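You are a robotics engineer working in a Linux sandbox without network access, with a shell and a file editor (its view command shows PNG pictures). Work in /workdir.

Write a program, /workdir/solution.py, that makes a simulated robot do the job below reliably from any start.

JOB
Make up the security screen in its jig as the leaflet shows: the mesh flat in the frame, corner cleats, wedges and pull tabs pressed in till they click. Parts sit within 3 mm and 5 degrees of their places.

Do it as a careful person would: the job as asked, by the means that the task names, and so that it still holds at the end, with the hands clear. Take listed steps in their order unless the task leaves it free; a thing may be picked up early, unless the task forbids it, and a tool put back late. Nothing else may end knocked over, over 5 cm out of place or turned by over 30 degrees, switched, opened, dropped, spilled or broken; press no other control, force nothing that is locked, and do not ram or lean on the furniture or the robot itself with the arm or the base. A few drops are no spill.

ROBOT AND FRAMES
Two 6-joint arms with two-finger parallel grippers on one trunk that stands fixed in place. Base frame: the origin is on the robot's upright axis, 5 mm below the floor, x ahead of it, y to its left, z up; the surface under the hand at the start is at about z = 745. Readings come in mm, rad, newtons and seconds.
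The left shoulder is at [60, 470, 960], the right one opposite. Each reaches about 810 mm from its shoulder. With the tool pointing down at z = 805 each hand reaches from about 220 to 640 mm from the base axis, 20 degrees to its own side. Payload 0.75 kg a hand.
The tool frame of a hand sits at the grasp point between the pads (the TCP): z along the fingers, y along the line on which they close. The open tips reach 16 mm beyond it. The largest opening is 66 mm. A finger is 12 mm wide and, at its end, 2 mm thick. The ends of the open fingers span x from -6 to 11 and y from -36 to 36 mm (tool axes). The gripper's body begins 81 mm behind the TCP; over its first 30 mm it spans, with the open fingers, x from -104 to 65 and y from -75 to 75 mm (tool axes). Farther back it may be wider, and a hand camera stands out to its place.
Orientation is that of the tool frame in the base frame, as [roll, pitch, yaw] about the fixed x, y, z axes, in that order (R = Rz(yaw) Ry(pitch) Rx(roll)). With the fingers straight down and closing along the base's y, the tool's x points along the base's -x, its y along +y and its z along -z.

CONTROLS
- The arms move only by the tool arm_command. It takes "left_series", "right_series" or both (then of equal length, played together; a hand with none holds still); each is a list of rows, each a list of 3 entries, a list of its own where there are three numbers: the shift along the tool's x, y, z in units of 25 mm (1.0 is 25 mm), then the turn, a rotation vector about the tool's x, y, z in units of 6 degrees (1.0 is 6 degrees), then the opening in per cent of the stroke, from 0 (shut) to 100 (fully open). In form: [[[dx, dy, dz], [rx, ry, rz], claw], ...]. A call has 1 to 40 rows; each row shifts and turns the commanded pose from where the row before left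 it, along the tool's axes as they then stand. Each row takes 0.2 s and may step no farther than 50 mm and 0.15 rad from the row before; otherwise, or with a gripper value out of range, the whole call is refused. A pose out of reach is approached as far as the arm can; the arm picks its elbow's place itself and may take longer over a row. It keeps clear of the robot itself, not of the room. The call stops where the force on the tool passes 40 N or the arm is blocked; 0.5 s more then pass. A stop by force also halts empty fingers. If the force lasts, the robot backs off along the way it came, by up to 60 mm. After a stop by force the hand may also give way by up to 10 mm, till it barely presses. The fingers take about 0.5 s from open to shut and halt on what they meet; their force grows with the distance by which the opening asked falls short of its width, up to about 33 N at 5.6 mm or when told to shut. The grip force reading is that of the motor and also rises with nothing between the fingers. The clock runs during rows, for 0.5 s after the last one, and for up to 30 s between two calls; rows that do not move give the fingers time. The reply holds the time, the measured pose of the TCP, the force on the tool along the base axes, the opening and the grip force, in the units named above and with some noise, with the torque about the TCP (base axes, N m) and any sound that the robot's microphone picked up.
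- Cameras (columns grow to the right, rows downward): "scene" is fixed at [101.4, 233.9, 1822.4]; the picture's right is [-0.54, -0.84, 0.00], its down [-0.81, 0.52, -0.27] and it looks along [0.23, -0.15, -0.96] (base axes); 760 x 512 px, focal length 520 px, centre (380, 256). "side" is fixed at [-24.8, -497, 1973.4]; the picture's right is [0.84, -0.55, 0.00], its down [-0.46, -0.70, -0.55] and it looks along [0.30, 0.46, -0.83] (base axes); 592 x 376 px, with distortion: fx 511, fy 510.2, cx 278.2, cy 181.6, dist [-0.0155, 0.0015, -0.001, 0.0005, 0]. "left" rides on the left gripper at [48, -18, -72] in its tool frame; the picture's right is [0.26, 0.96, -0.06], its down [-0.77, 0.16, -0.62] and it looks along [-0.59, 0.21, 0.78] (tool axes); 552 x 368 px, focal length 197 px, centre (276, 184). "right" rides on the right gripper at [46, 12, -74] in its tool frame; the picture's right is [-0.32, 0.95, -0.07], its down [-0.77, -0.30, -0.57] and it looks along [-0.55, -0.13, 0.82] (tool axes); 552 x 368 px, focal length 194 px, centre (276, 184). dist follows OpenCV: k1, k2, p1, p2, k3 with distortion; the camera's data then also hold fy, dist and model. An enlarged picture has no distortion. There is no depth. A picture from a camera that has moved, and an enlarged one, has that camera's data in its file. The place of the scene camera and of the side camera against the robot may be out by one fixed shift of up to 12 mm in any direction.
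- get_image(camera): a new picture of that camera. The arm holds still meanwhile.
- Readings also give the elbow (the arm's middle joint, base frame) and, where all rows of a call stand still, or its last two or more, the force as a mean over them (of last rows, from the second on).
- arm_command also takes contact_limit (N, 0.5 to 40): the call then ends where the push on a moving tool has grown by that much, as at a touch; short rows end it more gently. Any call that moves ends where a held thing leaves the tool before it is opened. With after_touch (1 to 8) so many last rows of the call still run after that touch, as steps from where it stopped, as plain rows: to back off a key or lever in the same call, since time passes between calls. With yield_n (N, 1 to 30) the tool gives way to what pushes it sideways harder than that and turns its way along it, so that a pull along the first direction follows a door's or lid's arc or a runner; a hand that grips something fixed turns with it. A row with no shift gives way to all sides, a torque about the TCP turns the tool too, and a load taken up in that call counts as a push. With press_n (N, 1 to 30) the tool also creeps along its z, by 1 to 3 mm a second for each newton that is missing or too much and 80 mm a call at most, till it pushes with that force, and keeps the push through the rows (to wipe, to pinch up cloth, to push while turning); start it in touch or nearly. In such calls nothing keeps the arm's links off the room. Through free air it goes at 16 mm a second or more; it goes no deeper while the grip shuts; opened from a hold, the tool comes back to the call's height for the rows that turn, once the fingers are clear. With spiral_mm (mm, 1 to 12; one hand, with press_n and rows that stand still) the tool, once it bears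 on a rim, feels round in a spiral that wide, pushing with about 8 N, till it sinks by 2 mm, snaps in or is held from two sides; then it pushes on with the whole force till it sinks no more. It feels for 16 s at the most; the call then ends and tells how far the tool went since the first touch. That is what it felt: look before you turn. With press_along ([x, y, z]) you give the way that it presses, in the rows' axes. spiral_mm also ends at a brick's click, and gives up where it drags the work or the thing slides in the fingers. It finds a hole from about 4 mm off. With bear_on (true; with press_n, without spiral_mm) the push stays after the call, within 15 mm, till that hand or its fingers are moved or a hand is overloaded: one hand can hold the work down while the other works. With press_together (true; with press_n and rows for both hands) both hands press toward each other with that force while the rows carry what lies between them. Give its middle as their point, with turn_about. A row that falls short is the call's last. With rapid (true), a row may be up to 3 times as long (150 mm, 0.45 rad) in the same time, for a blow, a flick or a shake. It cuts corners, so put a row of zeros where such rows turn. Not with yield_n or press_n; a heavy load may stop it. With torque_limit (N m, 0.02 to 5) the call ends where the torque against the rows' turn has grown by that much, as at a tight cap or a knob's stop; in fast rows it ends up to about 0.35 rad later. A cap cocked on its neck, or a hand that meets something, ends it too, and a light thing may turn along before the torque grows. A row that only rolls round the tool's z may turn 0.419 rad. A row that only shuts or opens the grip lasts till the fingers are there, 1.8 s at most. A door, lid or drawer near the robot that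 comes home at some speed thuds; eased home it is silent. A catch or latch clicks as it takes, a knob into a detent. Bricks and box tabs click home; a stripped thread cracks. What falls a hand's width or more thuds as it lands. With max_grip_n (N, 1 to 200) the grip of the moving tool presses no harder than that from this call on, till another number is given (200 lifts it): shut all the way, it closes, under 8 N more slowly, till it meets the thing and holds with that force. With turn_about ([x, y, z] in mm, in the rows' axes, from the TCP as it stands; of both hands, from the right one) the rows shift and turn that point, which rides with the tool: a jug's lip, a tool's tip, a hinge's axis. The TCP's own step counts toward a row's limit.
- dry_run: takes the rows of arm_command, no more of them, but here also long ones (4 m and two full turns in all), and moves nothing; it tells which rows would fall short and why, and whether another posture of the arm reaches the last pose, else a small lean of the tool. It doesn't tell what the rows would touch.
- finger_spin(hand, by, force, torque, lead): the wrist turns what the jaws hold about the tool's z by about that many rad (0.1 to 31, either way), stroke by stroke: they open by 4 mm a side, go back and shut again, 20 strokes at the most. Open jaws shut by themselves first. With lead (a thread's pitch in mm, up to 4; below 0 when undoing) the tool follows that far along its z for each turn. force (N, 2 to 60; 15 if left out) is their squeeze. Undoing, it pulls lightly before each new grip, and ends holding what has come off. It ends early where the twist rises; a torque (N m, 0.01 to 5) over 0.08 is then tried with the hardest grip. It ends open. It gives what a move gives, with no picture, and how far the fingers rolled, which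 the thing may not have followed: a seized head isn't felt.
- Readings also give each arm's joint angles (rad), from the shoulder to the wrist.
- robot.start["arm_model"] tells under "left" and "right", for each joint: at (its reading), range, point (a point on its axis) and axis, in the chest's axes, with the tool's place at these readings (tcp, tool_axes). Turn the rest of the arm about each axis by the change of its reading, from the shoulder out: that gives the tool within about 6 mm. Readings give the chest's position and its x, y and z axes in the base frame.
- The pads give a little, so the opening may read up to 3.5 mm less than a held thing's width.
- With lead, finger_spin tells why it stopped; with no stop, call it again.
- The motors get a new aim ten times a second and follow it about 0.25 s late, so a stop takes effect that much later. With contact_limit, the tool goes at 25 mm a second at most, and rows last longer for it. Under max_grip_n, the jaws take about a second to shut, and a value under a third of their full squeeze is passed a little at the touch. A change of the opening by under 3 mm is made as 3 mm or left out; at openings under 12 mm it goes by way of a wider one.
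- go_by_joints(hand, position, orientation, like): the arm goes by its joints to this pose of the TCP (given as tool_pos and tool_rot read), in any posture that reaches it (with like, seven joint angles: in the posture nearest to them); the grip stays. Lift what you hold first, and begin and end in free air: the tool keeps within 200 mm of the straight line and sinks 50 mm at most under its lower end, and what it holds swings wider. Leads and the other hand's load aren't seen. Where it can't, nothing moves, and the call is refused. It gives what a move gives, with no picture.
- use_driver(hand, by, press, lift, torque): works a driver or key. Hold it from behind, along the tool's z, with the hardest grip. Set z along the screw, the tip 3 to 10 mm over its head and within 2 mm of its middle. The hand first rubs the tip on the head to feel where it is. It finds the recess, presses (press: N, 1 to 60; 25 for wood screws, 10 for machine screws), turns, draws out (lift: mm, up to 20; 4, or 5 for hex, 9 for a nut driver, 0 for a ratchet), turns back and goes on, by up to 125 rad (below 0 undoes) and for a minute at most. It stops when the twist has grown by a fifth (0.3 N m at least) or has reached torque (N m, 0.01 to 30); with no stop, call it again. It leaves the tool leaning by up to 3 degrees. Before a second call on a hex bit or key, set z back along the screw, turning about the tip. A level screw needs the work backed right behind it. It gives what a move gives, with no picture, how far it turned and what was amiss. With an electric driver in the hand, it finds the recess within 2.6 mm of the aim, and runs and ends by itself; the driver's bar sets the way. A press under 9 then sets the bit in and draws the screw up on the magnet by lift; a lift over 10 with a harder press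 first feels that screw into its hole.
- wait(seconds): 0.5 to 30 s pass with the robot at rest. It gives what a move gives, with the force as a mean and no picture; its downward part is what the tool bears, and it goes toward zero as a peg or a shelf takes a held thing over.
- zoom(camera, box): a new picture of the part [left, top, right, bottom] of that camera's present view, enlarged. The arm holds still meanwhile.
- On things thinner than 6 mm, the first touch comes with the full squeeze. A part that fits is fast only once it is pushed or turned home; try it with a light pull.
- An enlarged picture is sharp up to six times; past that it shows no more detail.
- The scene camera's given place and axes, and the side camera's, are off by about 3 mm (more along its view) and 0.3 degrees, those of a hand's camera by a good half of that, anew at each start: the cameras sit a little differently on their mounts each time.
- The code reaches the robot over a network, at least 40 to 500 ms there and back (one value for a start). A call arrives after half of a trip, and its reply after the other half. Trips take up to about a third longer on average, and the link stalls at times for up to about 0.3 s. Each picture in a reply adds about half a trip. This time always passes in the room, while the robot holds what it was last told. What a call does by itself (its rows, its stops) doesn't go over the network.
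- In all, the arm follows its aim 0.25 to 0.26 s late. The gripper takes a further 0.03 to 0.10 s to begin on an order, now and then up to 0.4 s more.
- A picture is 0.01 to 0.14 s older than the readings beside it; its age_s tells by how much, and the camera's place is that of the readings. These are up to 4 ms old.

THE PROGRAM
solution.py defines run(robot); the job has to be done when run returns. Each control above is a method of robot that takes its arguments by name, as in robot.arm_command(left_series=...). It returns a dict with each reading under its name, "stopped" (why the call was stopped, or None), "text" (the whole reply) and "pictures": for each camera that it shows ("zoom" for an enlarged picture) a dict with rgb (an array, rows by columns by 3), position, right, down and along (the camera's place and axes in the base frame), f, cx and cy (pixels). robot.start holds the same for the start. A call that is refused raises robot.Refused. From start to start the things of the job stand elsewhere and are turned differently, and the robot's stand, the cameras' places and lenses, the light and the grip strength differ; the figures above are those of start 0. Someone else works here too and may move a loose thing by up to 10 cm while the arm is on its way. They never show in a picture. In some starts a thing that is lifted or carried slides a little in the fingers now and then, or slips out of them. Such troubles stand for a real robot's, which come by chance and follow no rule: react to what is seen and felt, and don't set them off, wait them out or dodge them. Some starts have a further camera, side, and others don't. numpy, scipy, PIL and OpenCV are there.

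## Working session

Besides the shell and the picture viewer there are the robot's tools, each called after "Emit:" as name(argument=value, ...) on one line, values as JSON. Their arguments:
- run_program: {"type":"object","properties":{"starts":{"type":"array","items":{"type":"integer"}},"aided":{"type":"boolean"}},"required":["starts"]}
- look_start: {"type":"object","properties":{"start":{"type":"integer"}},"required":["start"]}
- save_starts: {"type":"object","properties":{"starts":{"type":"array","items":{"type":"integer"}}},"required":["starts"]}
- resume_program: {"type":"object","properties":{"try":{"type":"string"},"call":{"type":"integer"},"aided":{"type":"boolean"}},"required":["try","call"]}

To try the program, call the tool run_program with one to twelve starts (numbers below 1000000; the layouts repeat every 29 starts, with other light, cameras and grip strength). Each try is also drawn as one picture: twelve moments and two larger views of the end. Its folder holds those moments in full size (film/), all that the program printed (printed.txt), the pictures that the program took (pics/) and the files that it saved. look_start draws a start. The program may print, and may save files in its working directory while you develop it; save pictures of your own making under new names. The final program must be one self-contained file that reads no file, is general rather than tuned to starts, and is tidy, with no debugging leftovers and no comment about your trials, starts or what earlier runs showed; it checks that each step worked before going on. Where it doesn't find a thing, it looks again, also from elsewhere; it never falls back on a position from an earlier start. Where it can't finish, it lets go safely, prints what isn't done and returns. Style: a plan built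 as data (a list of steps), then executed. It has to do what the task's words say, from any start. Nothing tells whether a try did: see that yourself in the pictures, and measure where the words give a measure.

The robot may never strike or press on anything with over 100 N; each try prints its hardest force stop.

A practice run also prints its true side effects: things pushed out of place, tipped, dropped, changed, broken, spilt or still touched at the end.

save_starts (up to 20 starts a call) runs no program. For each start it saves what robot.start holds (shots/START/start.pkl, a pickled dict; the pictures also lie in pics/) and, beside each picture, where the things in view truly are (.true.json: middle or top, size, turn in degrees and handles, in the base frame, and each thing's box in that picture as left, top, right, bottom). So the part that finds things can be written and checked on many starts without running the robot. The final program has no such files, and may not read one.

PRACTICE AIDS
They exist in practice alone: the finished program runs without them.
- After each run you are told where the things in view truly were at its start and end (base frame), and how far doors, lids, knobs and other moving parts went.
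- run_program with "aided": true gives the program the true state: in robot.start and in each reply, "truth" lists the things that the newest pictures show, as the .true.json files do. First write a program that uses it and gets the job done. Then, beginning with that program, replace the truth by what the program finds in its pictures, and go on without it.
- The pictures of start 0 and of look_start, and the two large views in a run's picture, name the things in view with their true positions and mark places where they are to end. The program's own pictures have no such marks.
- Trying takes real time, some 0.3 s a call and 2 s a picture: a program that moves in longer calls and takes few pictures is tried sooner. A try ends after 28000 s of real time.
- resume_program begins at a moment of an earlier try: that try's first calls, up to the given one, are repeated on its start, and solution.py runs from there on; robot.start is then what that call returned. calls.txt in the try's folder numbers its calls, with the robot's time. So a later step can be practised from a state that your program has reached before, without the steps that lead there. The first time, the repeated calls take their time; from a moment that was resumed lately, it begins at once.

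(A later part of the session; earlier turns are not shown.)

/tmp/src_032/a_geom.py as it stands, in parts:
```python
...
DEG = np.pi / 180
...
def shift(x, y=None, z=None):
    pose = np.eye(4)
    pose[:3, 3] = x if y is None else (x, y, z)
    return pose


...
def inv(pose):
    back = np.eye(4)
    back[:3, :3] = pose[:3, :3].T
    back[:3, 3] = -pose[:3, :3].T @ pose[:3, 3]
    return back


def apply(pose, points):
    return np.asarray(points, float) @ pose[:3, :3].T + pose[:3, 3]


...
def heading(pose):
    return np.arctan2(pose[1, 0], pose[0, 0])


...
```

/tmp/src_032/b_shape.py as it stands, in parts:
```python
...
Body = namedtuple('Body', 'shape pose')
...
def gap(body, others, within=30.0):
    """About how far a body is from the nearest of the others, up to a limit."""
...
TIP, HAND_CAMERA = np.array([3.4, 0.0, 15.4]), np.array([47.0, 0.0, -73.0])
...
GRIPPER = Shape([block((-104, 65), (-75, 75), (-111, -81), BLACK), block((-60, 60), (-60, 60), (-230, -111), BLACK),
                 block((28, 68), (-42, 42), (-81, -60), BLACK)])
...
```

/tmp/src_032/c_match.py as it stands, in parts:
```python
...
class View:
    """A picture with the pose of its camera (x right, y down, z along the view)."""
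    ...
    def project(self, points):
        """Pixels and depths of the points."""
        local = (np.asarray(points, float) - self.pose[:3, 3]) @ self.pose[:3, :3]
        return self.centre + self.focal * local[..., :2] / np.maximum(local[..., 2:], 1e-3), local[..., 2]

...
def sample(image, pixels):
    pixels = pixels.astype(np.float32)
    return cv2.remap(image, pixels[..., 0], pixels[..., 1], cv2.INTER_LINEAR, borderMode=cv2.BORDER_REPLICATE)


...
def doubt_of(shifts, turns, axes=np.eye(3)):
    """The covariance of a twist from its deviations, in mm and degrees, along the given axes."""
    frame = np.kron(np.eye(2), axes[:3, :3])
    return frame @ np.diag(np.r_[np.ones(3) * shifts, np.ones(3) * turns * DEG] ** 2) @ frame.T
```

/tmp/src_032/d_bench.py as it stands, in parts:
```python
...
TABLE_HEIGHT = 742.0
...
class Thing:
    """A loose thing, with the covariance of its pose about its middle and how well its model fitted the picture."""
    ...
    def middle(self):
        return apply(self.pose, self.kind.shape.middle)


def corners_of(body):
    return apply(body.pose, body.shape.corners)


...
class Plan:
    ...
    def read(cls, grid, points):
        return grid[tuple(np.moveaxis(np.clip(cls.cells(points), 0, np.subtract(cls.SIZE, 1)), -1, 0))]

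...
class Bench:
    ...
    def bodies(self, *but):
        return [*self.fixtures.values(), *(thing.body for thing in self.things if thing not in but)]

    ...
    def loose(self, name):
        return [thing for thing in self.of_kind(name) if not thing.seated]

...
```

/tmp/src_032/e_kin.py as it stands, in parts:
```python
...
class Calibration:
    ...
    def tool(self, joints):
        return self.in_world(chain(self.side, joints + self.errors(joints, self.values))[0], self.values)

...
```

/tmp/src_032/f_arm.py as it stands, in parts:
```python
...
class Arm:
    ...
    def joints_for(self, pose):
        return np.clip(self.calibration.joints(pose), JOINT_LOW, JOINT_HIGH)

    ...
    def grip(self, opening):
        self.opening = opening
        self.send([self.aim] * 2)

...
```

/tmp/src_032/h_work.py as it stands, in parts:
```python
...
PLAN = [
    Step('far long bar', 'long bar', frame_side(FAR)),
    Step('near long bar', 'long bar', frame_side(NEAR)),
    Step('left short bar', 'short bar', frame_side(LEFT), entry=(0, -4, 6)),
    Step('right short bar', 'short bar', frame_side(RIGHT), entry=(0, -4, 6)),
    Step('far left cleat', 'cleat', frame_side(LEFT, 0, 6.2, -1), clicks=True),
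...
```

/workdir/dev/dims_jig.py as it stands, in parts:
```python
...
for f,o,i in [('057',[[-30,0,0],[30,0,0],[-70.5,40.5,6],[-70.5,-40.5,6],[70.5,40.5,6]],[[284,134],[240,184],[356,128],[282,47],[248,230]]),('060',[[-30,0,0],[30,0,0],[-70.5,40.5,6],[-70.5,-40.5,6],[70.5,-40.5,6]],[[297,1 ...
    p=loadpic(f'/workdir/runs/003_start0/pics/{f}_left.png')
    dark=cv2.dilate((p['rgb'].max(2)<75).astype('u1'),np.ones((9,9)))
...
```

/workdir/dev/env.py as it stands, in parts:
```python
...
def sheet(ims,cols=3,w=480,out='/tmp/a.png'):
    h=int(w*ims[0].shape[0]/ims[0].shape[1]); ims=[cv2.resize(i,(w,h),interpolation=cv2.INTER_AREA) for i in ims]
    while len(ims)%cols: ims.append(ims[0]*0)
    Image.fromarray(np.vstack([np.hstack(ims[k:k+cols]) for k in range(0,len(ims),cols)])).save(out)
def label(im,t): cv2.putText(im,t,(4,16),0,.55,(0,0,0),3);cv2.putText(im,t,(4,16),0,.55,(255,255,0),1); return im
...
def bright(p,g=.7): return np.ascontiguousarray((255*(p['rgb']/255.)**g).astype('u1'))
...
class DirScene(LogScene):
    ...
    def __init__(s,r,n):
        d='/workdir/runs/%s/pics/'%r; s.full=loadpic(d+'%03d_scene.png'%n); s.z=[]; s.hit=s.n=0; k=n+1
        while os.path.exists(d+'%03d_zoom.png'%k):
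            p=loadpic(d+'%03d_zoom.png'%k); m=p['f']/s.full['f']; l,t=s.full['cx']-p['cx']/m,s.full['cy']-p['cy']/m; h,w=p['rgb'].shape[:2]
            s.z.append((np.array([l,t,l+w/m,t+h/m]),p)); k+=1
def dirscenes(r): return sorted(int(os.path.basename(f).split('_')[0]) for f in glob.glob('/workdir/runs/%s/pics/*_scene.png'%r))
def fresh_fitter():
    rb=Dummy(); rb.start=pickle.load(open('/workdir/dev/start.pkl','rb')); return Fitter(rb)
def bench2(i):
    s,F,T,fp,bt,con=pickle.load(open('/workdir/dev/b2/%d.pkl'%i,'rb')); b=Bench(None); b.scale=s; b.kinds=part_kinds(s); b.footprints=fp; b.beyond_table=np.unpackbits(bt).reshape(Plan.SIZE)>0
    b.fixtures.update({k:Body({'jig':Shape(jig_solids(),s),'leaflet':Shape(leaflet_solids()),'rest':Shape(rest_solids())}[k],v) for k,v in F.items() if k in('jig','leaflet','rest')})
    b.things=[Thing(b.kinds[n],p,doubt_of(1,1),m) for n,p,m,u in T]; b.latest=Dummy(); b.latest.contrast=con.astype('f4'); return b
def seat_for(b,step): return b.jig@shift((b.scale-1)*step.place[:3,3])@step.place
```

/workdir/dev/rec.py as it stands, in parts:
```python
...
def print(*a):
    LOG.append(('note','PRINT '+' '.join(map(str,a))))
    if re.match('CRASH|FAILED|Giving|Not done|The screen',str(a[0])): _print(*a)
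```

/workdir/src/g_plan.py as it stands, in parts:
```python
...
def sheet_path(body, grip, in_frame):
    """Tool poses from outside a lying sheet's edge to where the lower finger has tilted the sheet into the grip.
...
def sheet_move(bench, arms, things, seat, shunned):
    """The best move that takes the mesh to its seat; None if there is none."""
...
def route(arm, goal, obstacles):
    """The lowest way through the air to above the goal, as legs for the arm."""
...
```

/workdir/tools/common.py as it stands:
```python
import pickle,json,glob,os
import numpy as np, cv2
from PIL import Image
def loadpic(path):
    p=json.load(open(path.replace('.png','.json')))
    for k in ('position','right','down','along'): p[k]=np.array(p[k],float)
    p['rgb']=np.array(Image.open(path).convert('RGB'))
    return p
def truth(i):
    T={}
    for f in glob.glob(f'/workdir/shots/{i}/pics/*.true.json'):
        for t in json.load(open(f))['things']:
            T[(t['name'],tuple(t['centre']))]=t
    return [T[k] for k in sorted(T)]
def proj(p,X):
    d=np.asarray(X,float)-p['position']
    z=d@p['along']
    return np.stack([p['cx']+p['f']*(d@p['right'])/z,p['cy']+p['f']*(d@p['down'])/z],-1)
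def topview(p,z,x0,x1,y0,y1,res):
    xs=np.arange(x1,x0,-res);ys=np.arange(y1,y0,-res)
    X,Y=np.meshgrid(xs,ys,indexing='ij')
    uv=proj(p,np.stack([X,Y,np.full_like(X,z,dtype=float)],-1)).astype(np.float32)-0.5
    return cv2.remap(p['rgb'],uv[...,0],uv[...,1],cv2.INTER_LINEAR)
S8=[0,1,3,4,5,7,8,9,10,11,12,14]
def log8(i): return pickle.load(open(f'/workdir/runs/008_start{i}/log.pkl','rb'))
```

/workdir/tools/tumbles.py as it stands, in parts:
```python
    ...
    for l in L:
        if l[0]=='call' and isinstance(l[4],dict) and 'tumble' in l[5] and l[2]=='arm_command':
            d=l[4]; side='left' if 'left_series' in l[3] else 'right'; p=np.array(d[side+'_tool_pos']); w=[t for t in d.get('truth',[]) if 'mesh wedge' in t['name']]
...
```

View /tmp/a.png

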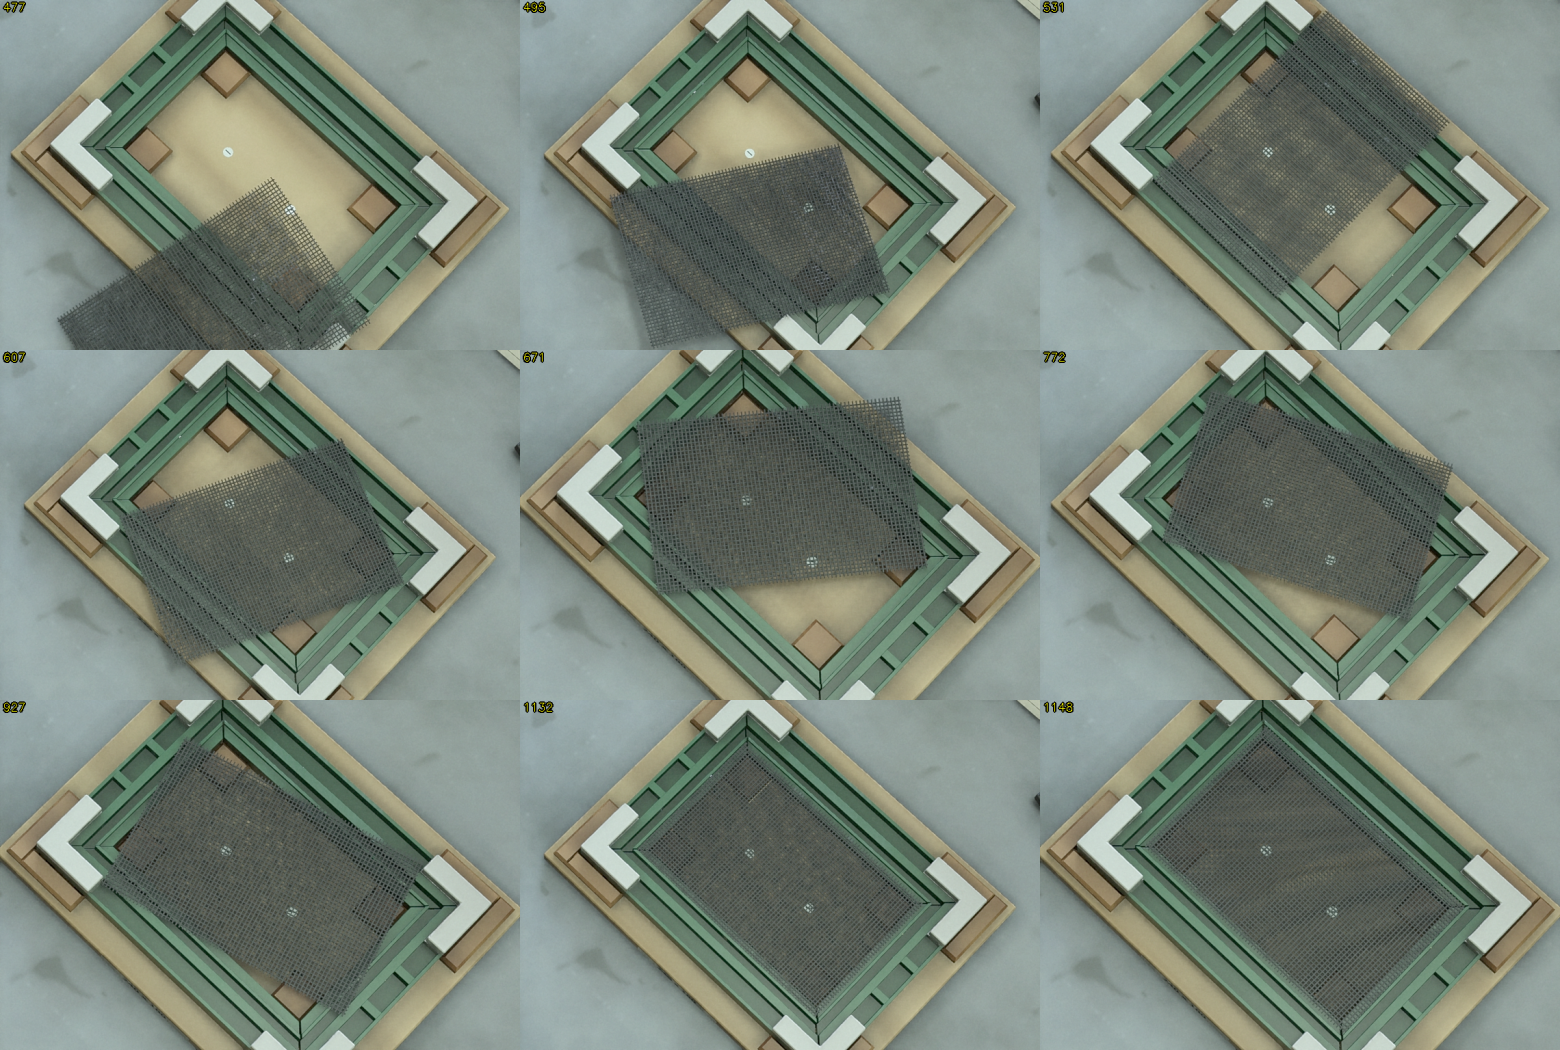

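```bash
cd /workdir && cat > tools/dp.py <<'E'
exec(open('/workdir/dev/env.py').read())
d='/workdir/runs/%s/pics/'%sys.argv[1]; cols,w=int(sys.argv[2]),int(sys.argv[3]); ims=[]
for n in sys.argv[4:]:
    f=glob.glob(d+'%03d_*.png'%int(n))[0]; p=loadpic(f); im=bright(p)
    if 'scene' in f:
        v=View(p); g=np.moveaxis(np.indices((368,552)),0,-1)*2.2; P=np.dstack([930-g[...,0],600-g[...,1],np.full((368,552),750.)])
        im=np.ascontiguousarray(sample(im.astype('f4'),v.project(P)[0]).astype('u1'))
    ims.append(label(im,os.path.basename(f)[:-4]))
sheet(ims,cols,w)
E
python3 tools/dp.py 032_start20 3 480 448 451 454 462 466 473 1550 1621 2052
```

```text
(no output)
```

View /tmp/a.png

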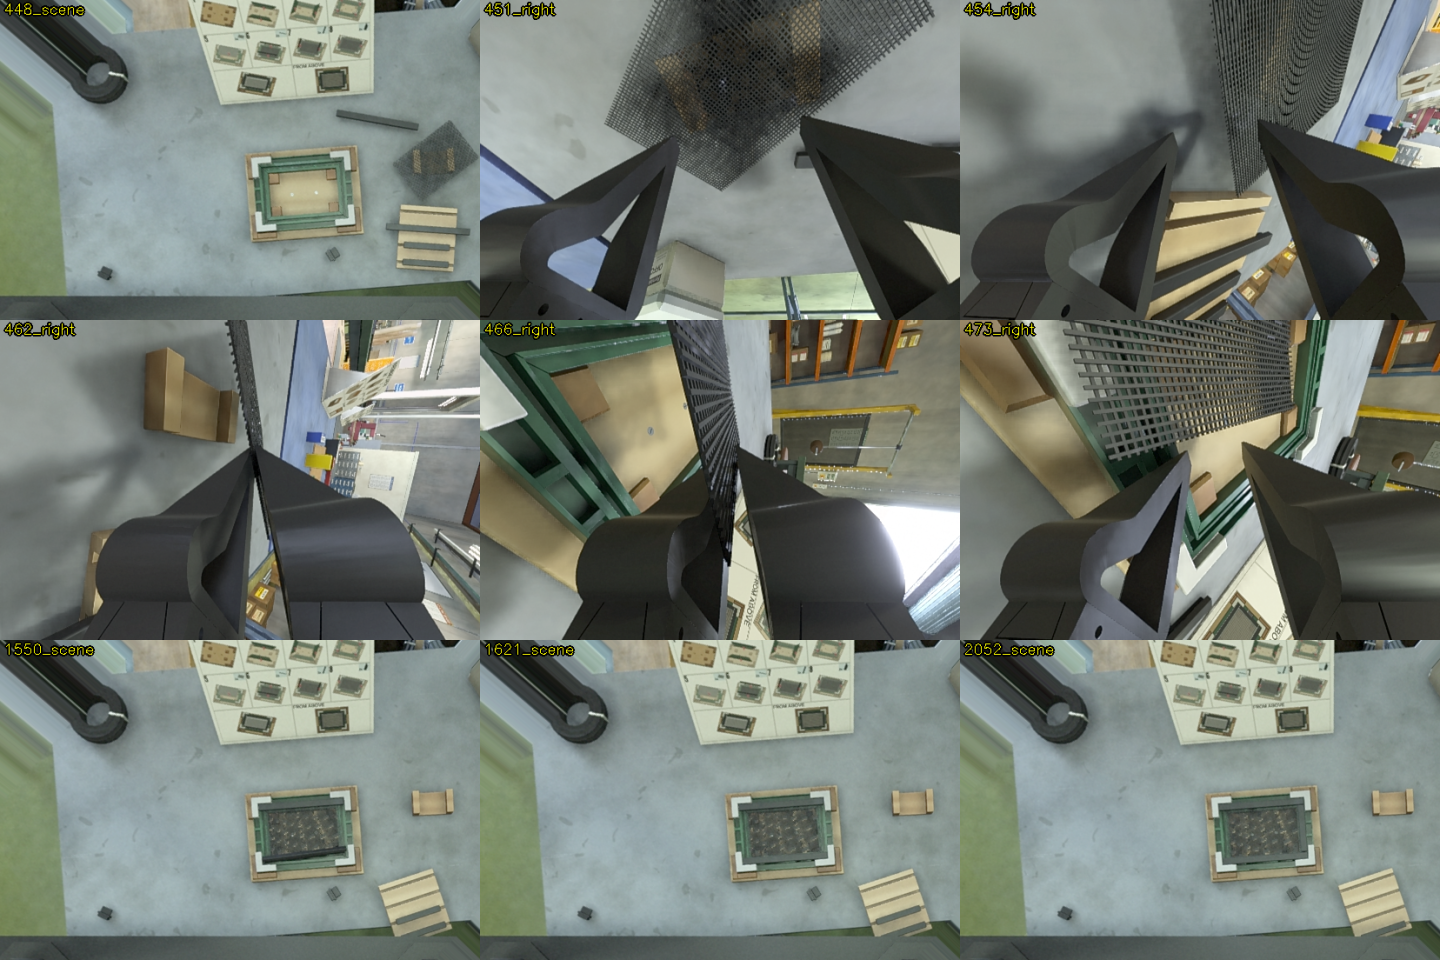

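```bash
cd /workdir && python3 tools/dp.py 032_start20 4 380 624 1149 1221 1224 1232 1235 1239 1274 1281 1295 1310 1317 1325 1366 1406 1546
```

```text
(no output)
```

View /tmp/a.png

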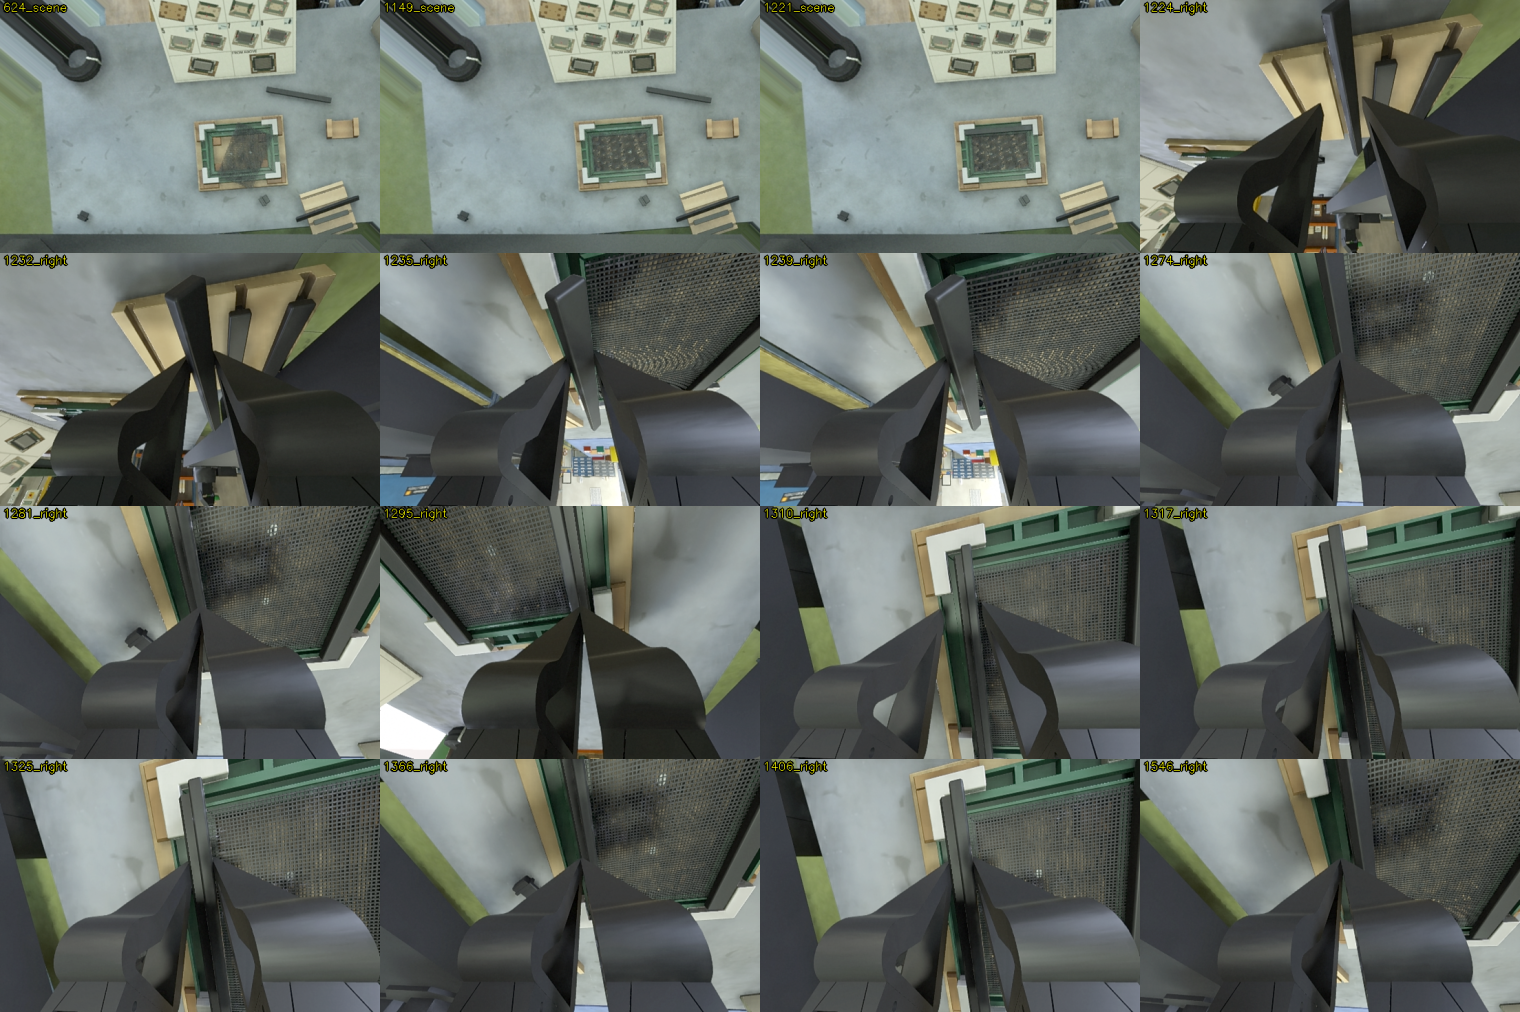

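```bash
cd /workdir && python3 tools/dp.py 032_start20 4 380 480 498 513 534 554 572 590 610; cp /tmp/a.png /tmp/b.png; cat > /tmp/t3.py <<'E'
exec(open('/workdir/dev/env.py').read())
for r,a in (('032_start21',-150),('032_start23',-125)):
  print(dirscenes(r))
  F=sorted(glob.glob('/workdir/runs/%s/pics/*.png'%r),key=lambda f:int(os.path.basename(f).split('_')[0]))
  print(' '.join(os.path.basename(f).replace('_scene.png','S').replace('_zoom.png','z').replace('_left.png','l').replace('_right.png','r') for f in F[a:a+70]))
E
python3 /tmp/t3.py; sed -n 448,500p runs/032_start20/calls.txt | tr '\n' ';' | sed 's/arm_command/a/g'
```

```text
[0, 7, 9, 159, 216, 274, 294, 369, 416, 477, 522, 556, 615, 690, 747, 806, 853, 932, 939, 946, 953, 960, 967, 974, 981, 988, 995, 1002, 1009, 1016, 1023, 1030, 1037, 1044, 1051, 1058, 1065, 1077, 1085, 1092, 1099, 1106, 1113, 1120, 1127]
489r 493r 497r 505r 508r 510r 522S 525l 528l 533l 535l 539l 545l 556S 559r 561r 569r 571r 578r 582z 587r 598z 602r 614z 615S 618r 620r 625r 627r 634r 643r 650r 653r 681r 690S 691z 692z 693z 694z 695z 696z 697z 700r 702r 707r 709r 716r 740r 747S 748z 749z 750z 751z 752z 753z 754z 755z 756z 759r 762r 767r 769r 772r 796r 806S 809r 813r 818r 820r 825r
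[0, 7, 9, 65, 112, 157, 206, 268, 336, 407, 437, 470, 487, 507, 527, 547, 567, 587, 604, 613, 620, 627, 634, 641, 648, 655, 662, 669, 676, 683, 690, 697, 704, 711, 718, 725, 732, 739, 746]
470S 473r 476r 487S 488z 489z 490z 491z 492z 493z 494z 495z 496z 497z 498z 499z 500z 503r 507S 508z 509z 510z 511z 512z 513z 514z 515z 516z 517z 518z 519z 520z 523r 527S 528z 529z 530z 531z 532z 533z 534z 535z 536z 537z 538z 539z 540z 543r 547S 548z 549z 550z 551z 552z 553z 554z 555z 556z 557z 558z 559z 560z 563r 567S 568z 569z 570z 571z 572z 573z
448 798.6 s a;449 800.1 s a;450 805.2 s a;451 805.4 s zoom;452 808.0 s go_by_joints;453 813.9 s a;454 814.1 s get_image;455 815.8 s a;456 817.5 s a;457 818.6 s a;458 823.6 s a;459 828.3 s a;460 832.4 s a;461 835.7 s a;462 836.6 s a;463 838.1 s a;464 843.2 s a;465 843.4 s zoom;466 845.9 s go_by_joints;467 851.6 s a;468 851.8 s get_image;469 853.5 s a;470 854.5 s a;471 857.2 s a;472 859.7 s a;473 862.2 s a;474 864.7 s a;475 867.2 s a;476 869.9 s a;477 872.6 s a;478 874.8 s a;479 875.7 s a;480 876.6 s a;481 877.5 s a;482 878.4 s a;483 879.9 s a;484 885.4 s a;485 885.5 s zoom;486 888.2 s go_by_joints;487 894.1 s a;488 894.2 s get_image;489 896.0 s a;490 897.5 s a;491 898.6 s a;492 899.5 s a;493 908.2 s a;494 909.5 s a;495 918.0 s a;496 922.9 s a;497 923.8 s a;498 924.6 s a;499 925.5 s a;500 926.4 s a;
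```

View /tmp/b.png

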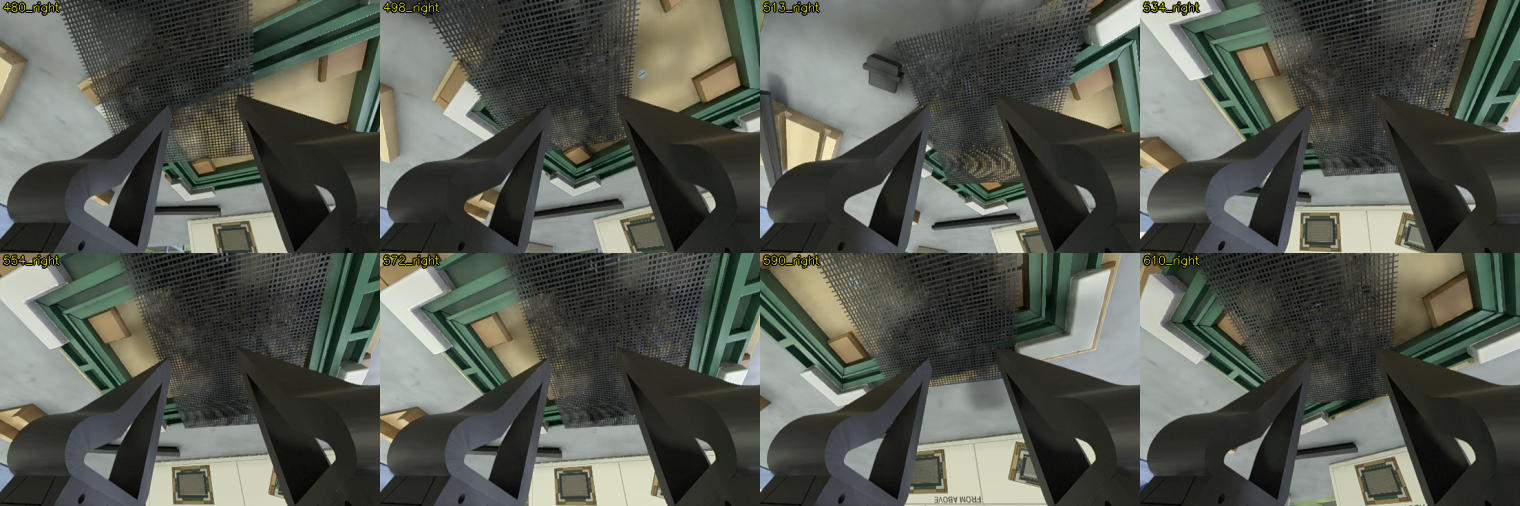

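```bash
cd /workdir && cat >> dev/env.py <<'E'
def staged(k,n):
    """The first-survey bench of layout k with the first n steps done."""
    b=bench2(k)
    for s in PLAN[:n]:
        L=b.loose(s.kind)
        if L: b.things.remove(L[0])
        t=Thing(b.kinds[s.kind],seat_for(b,s),doubt_of(1,1)); t.seated=True; b.things.append(t)
    return b
def gtxt(T): return 'tip %s z %s y %s'%(apply(T,TIP).round(),T[:3,2].round(2),T[:3,1].round(2))
E
cat > /tmp/t4.py <<'E'
exec(open('/workdir/dev/env.py').read())
f=fresh_fitter()
for k in map(int,sys.argv[1:]):
    b=staged(k,8); 
    if not b.loose('mesh'): print(k,'no mesh'); continue
    th=b.loose('mesh')[0]; m=sheet_move(b,f.arms,[th],seat_for(b,PLAN[8]),[])
    if not m: print(k,'NONE',th.middle); continue
    p=sheet_path(th.body,m.grip,False); q=sheet_path(Body(th.kind.shape,m.goal),m.grip,True)
    arm=m.arm; arm.joints=arm.joints_for(shift(35*Z)@p[-1]); arm.load=th; arm.load_in_tool=inv(m.grip.pose); arm.width=arm.opening=2
    legs=route(arm,shift(25*Z)@q[-1],b.bodies(th)); J=np.vstack([np.linspace(a[0],c[0],8) for a,c in zip(legs,legs[1:])])
    P=[arm.calibration.tool(j) for j in J]; com=apply(arm.load_in_tool,np.zeros(3))-(TIP-7*Z)
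    tq=[np.cross(com,-T[2,:3])[1] for T in P]
    low=min(corners_of(Body(th.kind.shape,T@arm.load_in_tool))[:,2].min() for T in P)-TABLE_HEIGHT
    g=min(gap(Body(GRIPPER,T),b.bodies(th)) for T in P); gm=min(gap(Body(th.kind.shape,T@arm.load_in_tool),b.bodies(th)) for T in P)
    print(k,th.middle[:2].round(),round(heading(th.pose)/DEG),m.arm.side,'c %.1f'%m.cost,'com',com.round(),'steep',np.round(np.array(m.grip.steeper)/DEG),'lever %.0f..%.0f'%(min(tq),max(tq)),'low %.0f g %.0f gm %.0f'%(low,g,gm),'gl %.0f'%min(gap(Body(GRIPPER,T),b.bodies(th)) for T in p+q),legs[0][0].round(1),legs[2][0].round(1))
    if len(sys.argv)==2: print(gtxt(p[-1]),gtxt(q[-1]))
    arm.load=None
E
python3 /tmp/t4.py 20; python3 /tmp/t4.py $(seq 0 26)
```

```text
20 [ 517. -497.] 127 right c 3.0 com [ 0. -1. 84.] steep [7. 0.] lever -23..26 low -16 g 30 gm -5 gl 6 [ 0.6  0.2  2.1 -1.3  1.2 -2.5] [ 0.1  0.5  1.9  1.4  1.4 -0.8]
tip [ 474. -441.  809.] z [ 0.55 -0.73 -0.41] y [ 0.26 -0.31  0.91] tip [ 445. -237.  821.] z [-0.07  0.95 -0.29] y [-0.02  0.29  0.96]
0 [ 523. -204.] 100 right c 0.0 com [ 0. -1. 83.] steep [0. 0.] lever -0..2 low 52 g 19 gm 16 gl 17 [-0.   0.9  1.3  1.2  1.5 -0.7] [ 0.6  0.9  1.3  1.6  1.  -0.6]
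1 [ 602. -190.] 60 right c 1.0 com [ 0. -1. 78.] steep [7. 7.] lever -1..0 low 55 g 30 gm 17 gl 11 [ 0.1  0.6  1.8  1.8  0.8 -0.8] [ 0.4  1.   1.1  1.3  1.1 -0.3]
2 [ 618. -221.] 119 right c 6.6 com [-65.  -1.  22.] steep [14. 21.] lever 34..52 low 53 g 30 gm 14 gl 10 [ 0.2  0.4  1.7  1.3  0.7 -0.2] [ 1.1  0.8  1.  -0.5  0.6  2.2]
3 [ 524. -180.] 115 right c 1.5 com [ 5. -1. 82.] steep [0. 7.] lever -3..5 low 55 g 30 gm 17 gl 18 [ 0.   0.9  1.4  1.3  1.4 -0.6] [ 0.8  0.6  1.9  2.3  0.5 -1. ]
4 [ 599. -207.] 64 right c 0.1 com [ 0. -1. 80.] steep [0. 0.] lever -1..0 low 55 g 28 gm 19 gl 7 [ 0.   0.7  1.8  1.8  1.  -0.9] [ 0.5  0.9  1.5  1.7  1.  -0.7]
5 [ 579. -475.] 70 right c 0.0 com [ 0. -1. 81.] steep [0. 0.] lever -0..1 low 130 g 30 gm 17 gl 15 [-0.5  0.7  1.4  1.2  1.6 -0.6] [ 0.1  0.5  1.8  1.5  1.2 -0.7]
6 [ 595. -213.] 113 right c 2.1 com [ 5. -1. 93.] steep [21.  0.] lever -4..7 low 55 g 30 gm 17 gl 14 [ 0.   0.9  0.8  0.9  1.5 -0.2] [ 0.6  0.8  1.6  2.   0.8 -0.8]
7 [ 591. -325.] 90 right c 0.3 com [-26.  -1.  89.] steep [0. 0.] lever 6..9 low 55 g 23 gm 16 gl 14 [-0.3  1.   1.2  1.2  1.6 -0.6] [ 0.3  0.8  1.5  1.6  1.1 -0.7]
8 [ 670. -277.] 71 right c 0.3 com [ 5. -1. 90.] steep [0. 0.] lever -2..-1 low 54 g 30 gm 16 gl 8 [-0.1  0.7  1.7  1.8  1.  -0.8] [ 0.5  0.8  1.4  1.8  0.8 -0.7]
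9 [ 552. -196.] 102 right c 0.3 com [-26.  -1.  90.] steep [0. 0.] lever 6..9 low 55 g 30 gm 15 gl 14 [-0.   1.   1.2  1.2  1.6 -0.6] [ 0.6  1.   1.2  1.6  1.  -0.5]
10 [ 583. -426.] 117 right c 4.3 com [-68.   1.   4.] steep [21.  7.] lever 27..41 low 55 g 30 gm 18 gl 6 [ 0.1  0.3  2.1 -1.9  0.4  0.7] [ 1.   1.   1.2 -1.1  1.6  0.6]
11 [ 571. -211.] 78 right c 0.0 com [ 0. -1. 84.] steep [0. 0.] lever -1..0 low 52 g 30 gm 16 gl 9 [-0.   0.8  1.6  1.5  1.2 -0.8] [ 0.4  0.9  1.4  1.6  1.1 -0.6]
12 [ 597. -309.] 107 right c 1.2 com [ 5. -1. 89.] steep [7. 0.] lever -3..4 low 55 g 30 gm 16 gl 14 [-0.2  0.9  1.1  1.1  1.5 -0.5] [ 0.5  0.7  1.8  2.   0.9 -0.9]
13 [ 589. -315.] 110 right c 1.6 com [ 5. -1. 89.] steep [14.  0.] lever -4..7 low 55 g 30 gm 17 gl 14 [-0.2  0.9  1.   1.   1.6 -0.4] [ 0.5  0.7  1.8  2.   0.9 -1. ]
14 [ 492. -441.] 91 right c 0.2 com [ 0. -1. 87.] steep [0. 0.] lever -1..5 low 55 g 30 gm 16 gl 18 [-0.5  0.9  1.3  1.   1.8 -0.8] [ 0.3  0.6  2.   1.8  1.1 -1.1]
15 [ 546. -284.] 91 right c 0.1 com [ 0. -1. 77.] steep [0. 0.] lever -2..2 low 55 g 29 gm 19 gl 9 [-0.2  0.9  1.4  1.2  1.5 -0.7] [ 0.6  0.8  1.5  1.7  1.  -0.7]
16 [ 583. -266.] 101 right c 0.4 com [ 5. -1. 83.] steep [0. 0.] lever -3..1 low 55 g 30 gm 18 gl 13 [-0.1  0.9  1.4  1.3  1.4 -0.6] [ 0.6  0.7  1.7  2.   0.9 -0.9]
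17 [ 581. -358.] 113 right c 2.7 com [ 5. -1. 91.] steep [21.  0.] lever -4..13 low 55 g 30 gm 17 gl 19 [-0.2  0.9  0.8  0.9  1.7 -0.3] [ 0.5  0.7  1.8  2.2  0.8 -1. ]
18 [ 608. -312.] 75 right c 0.0 com [ 0. -1. 80.] steep [0. 0.] lever -1..0 low 52 g 28 gm 16 gl 12 [-0.2  0.9  1.4  1.4  1.3 -0.7] [ 0.4  1.   1.2  1.5  1.1 -0.6]
19 [ 626. -358.] 89 right c 0.2 com [ 5. -1. 81.] steep [0. 0.] lever -3..-0 low 55 g 30 gm 18 gl 12 [-0.3  0.9  1.4  1.4  1.4 -0.6] [ 0.4  0.8  1.5  1.8  0.9 -0.8]
20 [ 517. -497.] 127 right c 3.0 com [ 0. -1. 84.] steep [7. 0.] lever -23..26 low -16 g 30 gm -5 gl 6 [ 0.6  0.2  2.1 -1.3  1.2 -2.5] [ 0.1  0.5  1.9  1.4  1.4 -0.8]
21 [ 569. -353.] 95 right c 0.2 com [ 5. -1. 91.] steep [0. 0.] lever -3..0 low 55 g 30 gm 17 gl 13 [-0.3  0.8  1.5  1.3  1.4 -0.7] [ 0.4  0.6  1.9  1.9  1.  -1. ]
22 [ 555. -374.] 101 right c 0.4 com [ 5. -1. 84.] steep [0. 0.] lever -3..2 low 55 g 30 gm 17 gl 20 [-0.4  0.9  1.4  1.2  1.6 -0.7] [ 0.4  0.7  1.9  2.   1.  -1. ]
23 [ 626. -298.] 124 right c 4.2 com [-32.   1.  38.] steep [14.  7.] lever 12..17 low 55 g 30 gm 17 gl 12 [ 0.4  0.5  2.  -2.2  0.4  0.9] [ 1.2  1.   1.1 -1.2  1.4  0.5]
24 [ 551. -275.] 102 right c 0.5 com [-23.  -1.  79.] steep [0. 0.] lever 5..8 low 55 g 25 gm 19 gl 17 [-0.1  1.   1.2  1.1  1.7 -0.6] [ 0.5  0.8  1.7  1.7  1.1 -0.8]
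25 [ 623. -301.] 93 right c 0.5 com [ 5. -1. 84.] steep [0. 0.] lever -2..1 low 55 g 30 gm 18 gl 15 [-0.2  0.9  1.3  1.4  1.3 -0.6] [ 0.6  0.7  1.8  2.1  0.8 -1. ]
26 [ 564. -286.] 75 right c 0.0 com [ 0. -1. 88.] steep [0. 0.] lever -1..0 low 55 g 30 gm 16 gl 14 [-0.2  0.8  1.7  1.4  1.3 -0.8] [ 0.4  0.8  1.6  1.7  1.  -0.8]
```

```bash
cd /workdir && ls runs/032_start23/pics | grep png | awk -F_ '$1>=437 && $1<=612' | grep -v zoom | tr '\n' ' '; python3 tools/dp.py 032_start23 3 480 470 473 476 487 503 604; cp /tmp/a.png /tmp/b.png;  ls runs/032_start21/pics | grep png | awk -F_ '$1>=850 && $1<=950 || $1>1060 && $1<1090' | grep -v zoom | tr '\n' ' '; python3 tools/dp.py 032_start21 3 480 9 932 938
```

```text
437_scene.png 440_left.png 442_left.png 447_left.png 449_left.png 454_left.png 459_left.png 470_scene.png 473_right.png 476_right.png 487_scene.png 503_right.png 507_scene.png 523_right.png 527_scene.png 543_right.png 547_scene.png 563_right.png 567_scene.png 583_right.png 587_scene.png 590_right.png 593_right.png 604_scene.png 609_right.png 1061_right.png 1065_scene.png 1068_right.png 1070_right.png 1077_scene.png 1081_right.png 1085_scene.png 1088_right.png 853_scene.png 858_right.png 860_right.png 865_right.png 867_right.png 869_right.png 874_right.png 877_right.png 882_right.png 884_right.png 886_right.png 894_left.png 896_left.png 901_left.png 903_left.png 912_left.png 916_left.png 918_left.png 924_left.png 932_scene.png 935_right.png 939_scene.png 942_right.png 946_scene.png 949_right.png Traceback (most recent call last):
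  File "/workdir/tools/dp.py", line 4, in <module>
    f=glob.glob(d+'%03d_*.png'%int(n))[0]; p=loadpic(f); im=bright(p)
      ~~~~~~~~~~~~~~~~~~~~~~~~~~~~~~~~^^^
IndexError: list index out of range
```

View /tmp/b.png

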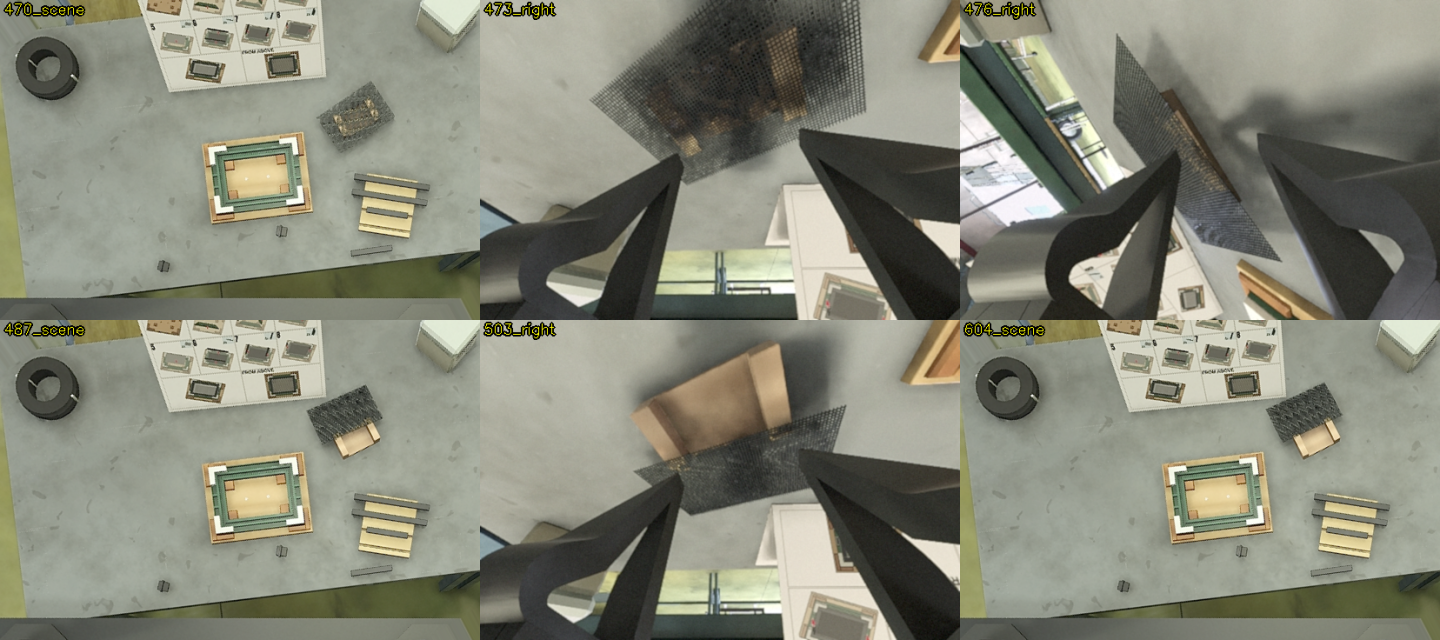

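View /tmp/a.png

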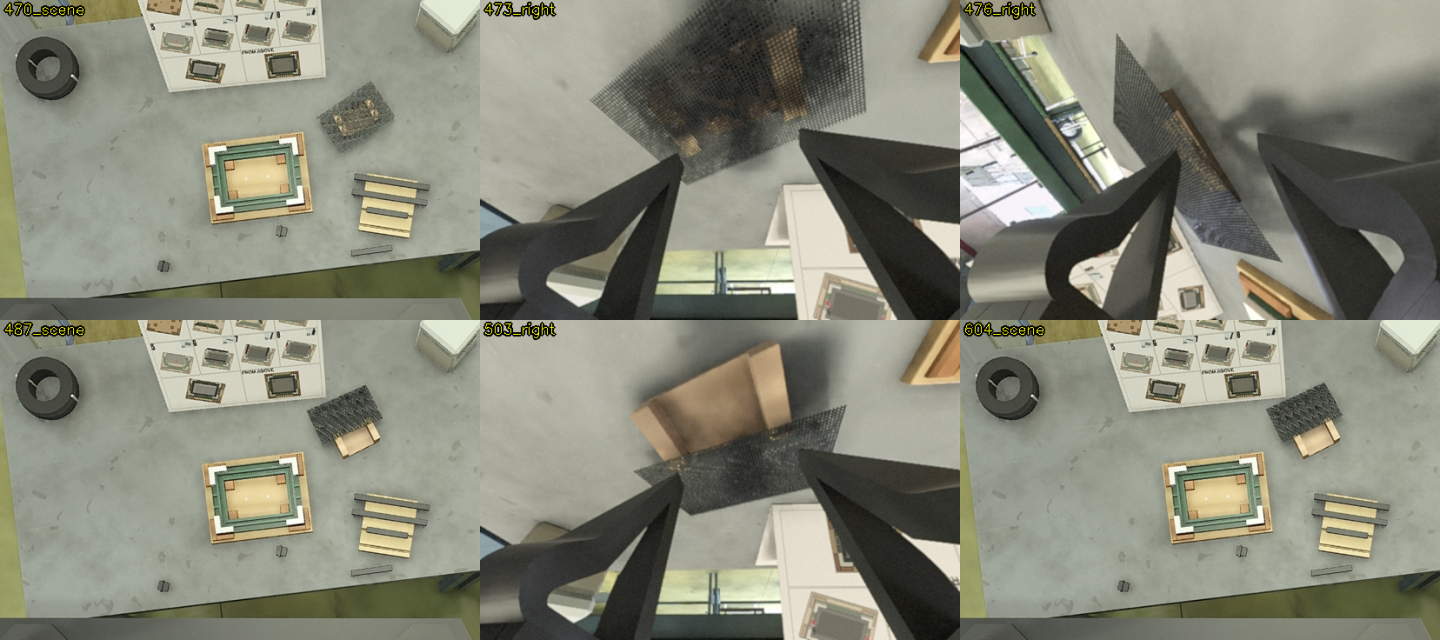

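```bash
cd /workdir; grep -h -o "the [a-z ]* slipped" runs/0{1,2}[0-5]_*/printed.txt runs/01[6-9]_*/printed.txt runs/032_*/printed.txt 2>/dev/null | sort | uniq -c; grep -l "mesh slipped" runs/*/printed.txt; for f in runs/025_*/printed.txt runs/032_*/printed.txt; do echo -n "$(grep -c slipped $f) "; done; echo; sed -n 448,470p runs/032_start23/calls.txt | tr '\n' ';' | sed 's/arm_command/a/g';  python3 tools/dp.py 032_start21 3 480 853 932 935; df -h /workdir | tail -1
```

```text
      5 the long bar slipped
      8 the long wedge slipped
      2 the mesh slipped
      4 the short bar slipped
      2 the short wedge slipped
runs/032_start23/printed.txt
0 0 0 0 0 0 0 0 0 0 0 0 0 0 0 0 0 0 1 0 3 0 0 0 
448 698.5 s zoom;449 698.8 s zoom;450 699.1 s zoom;451 699.4 s zoom;452 699.7 s zoom;453 700.0 s zoom;454 700.3 s zoom;455 700.6 s zoom;456 702.4 s go_by_joints;457 708.8 s a;458 708.9 s get_image;459 710.0 s a;460 711.4 s a;461 716.4 s a;462 716.4 s get_image;463 716.6 s zoom;464 718.4 s zoom;465 718.7 s zoom;466 719.0 s zoom;467 719.3 s zoom;468 719.6 s zoom;469 719.9 s zoom;470 720.2 s zoom;/dev/vda        252G   22G   60G  27% /
```

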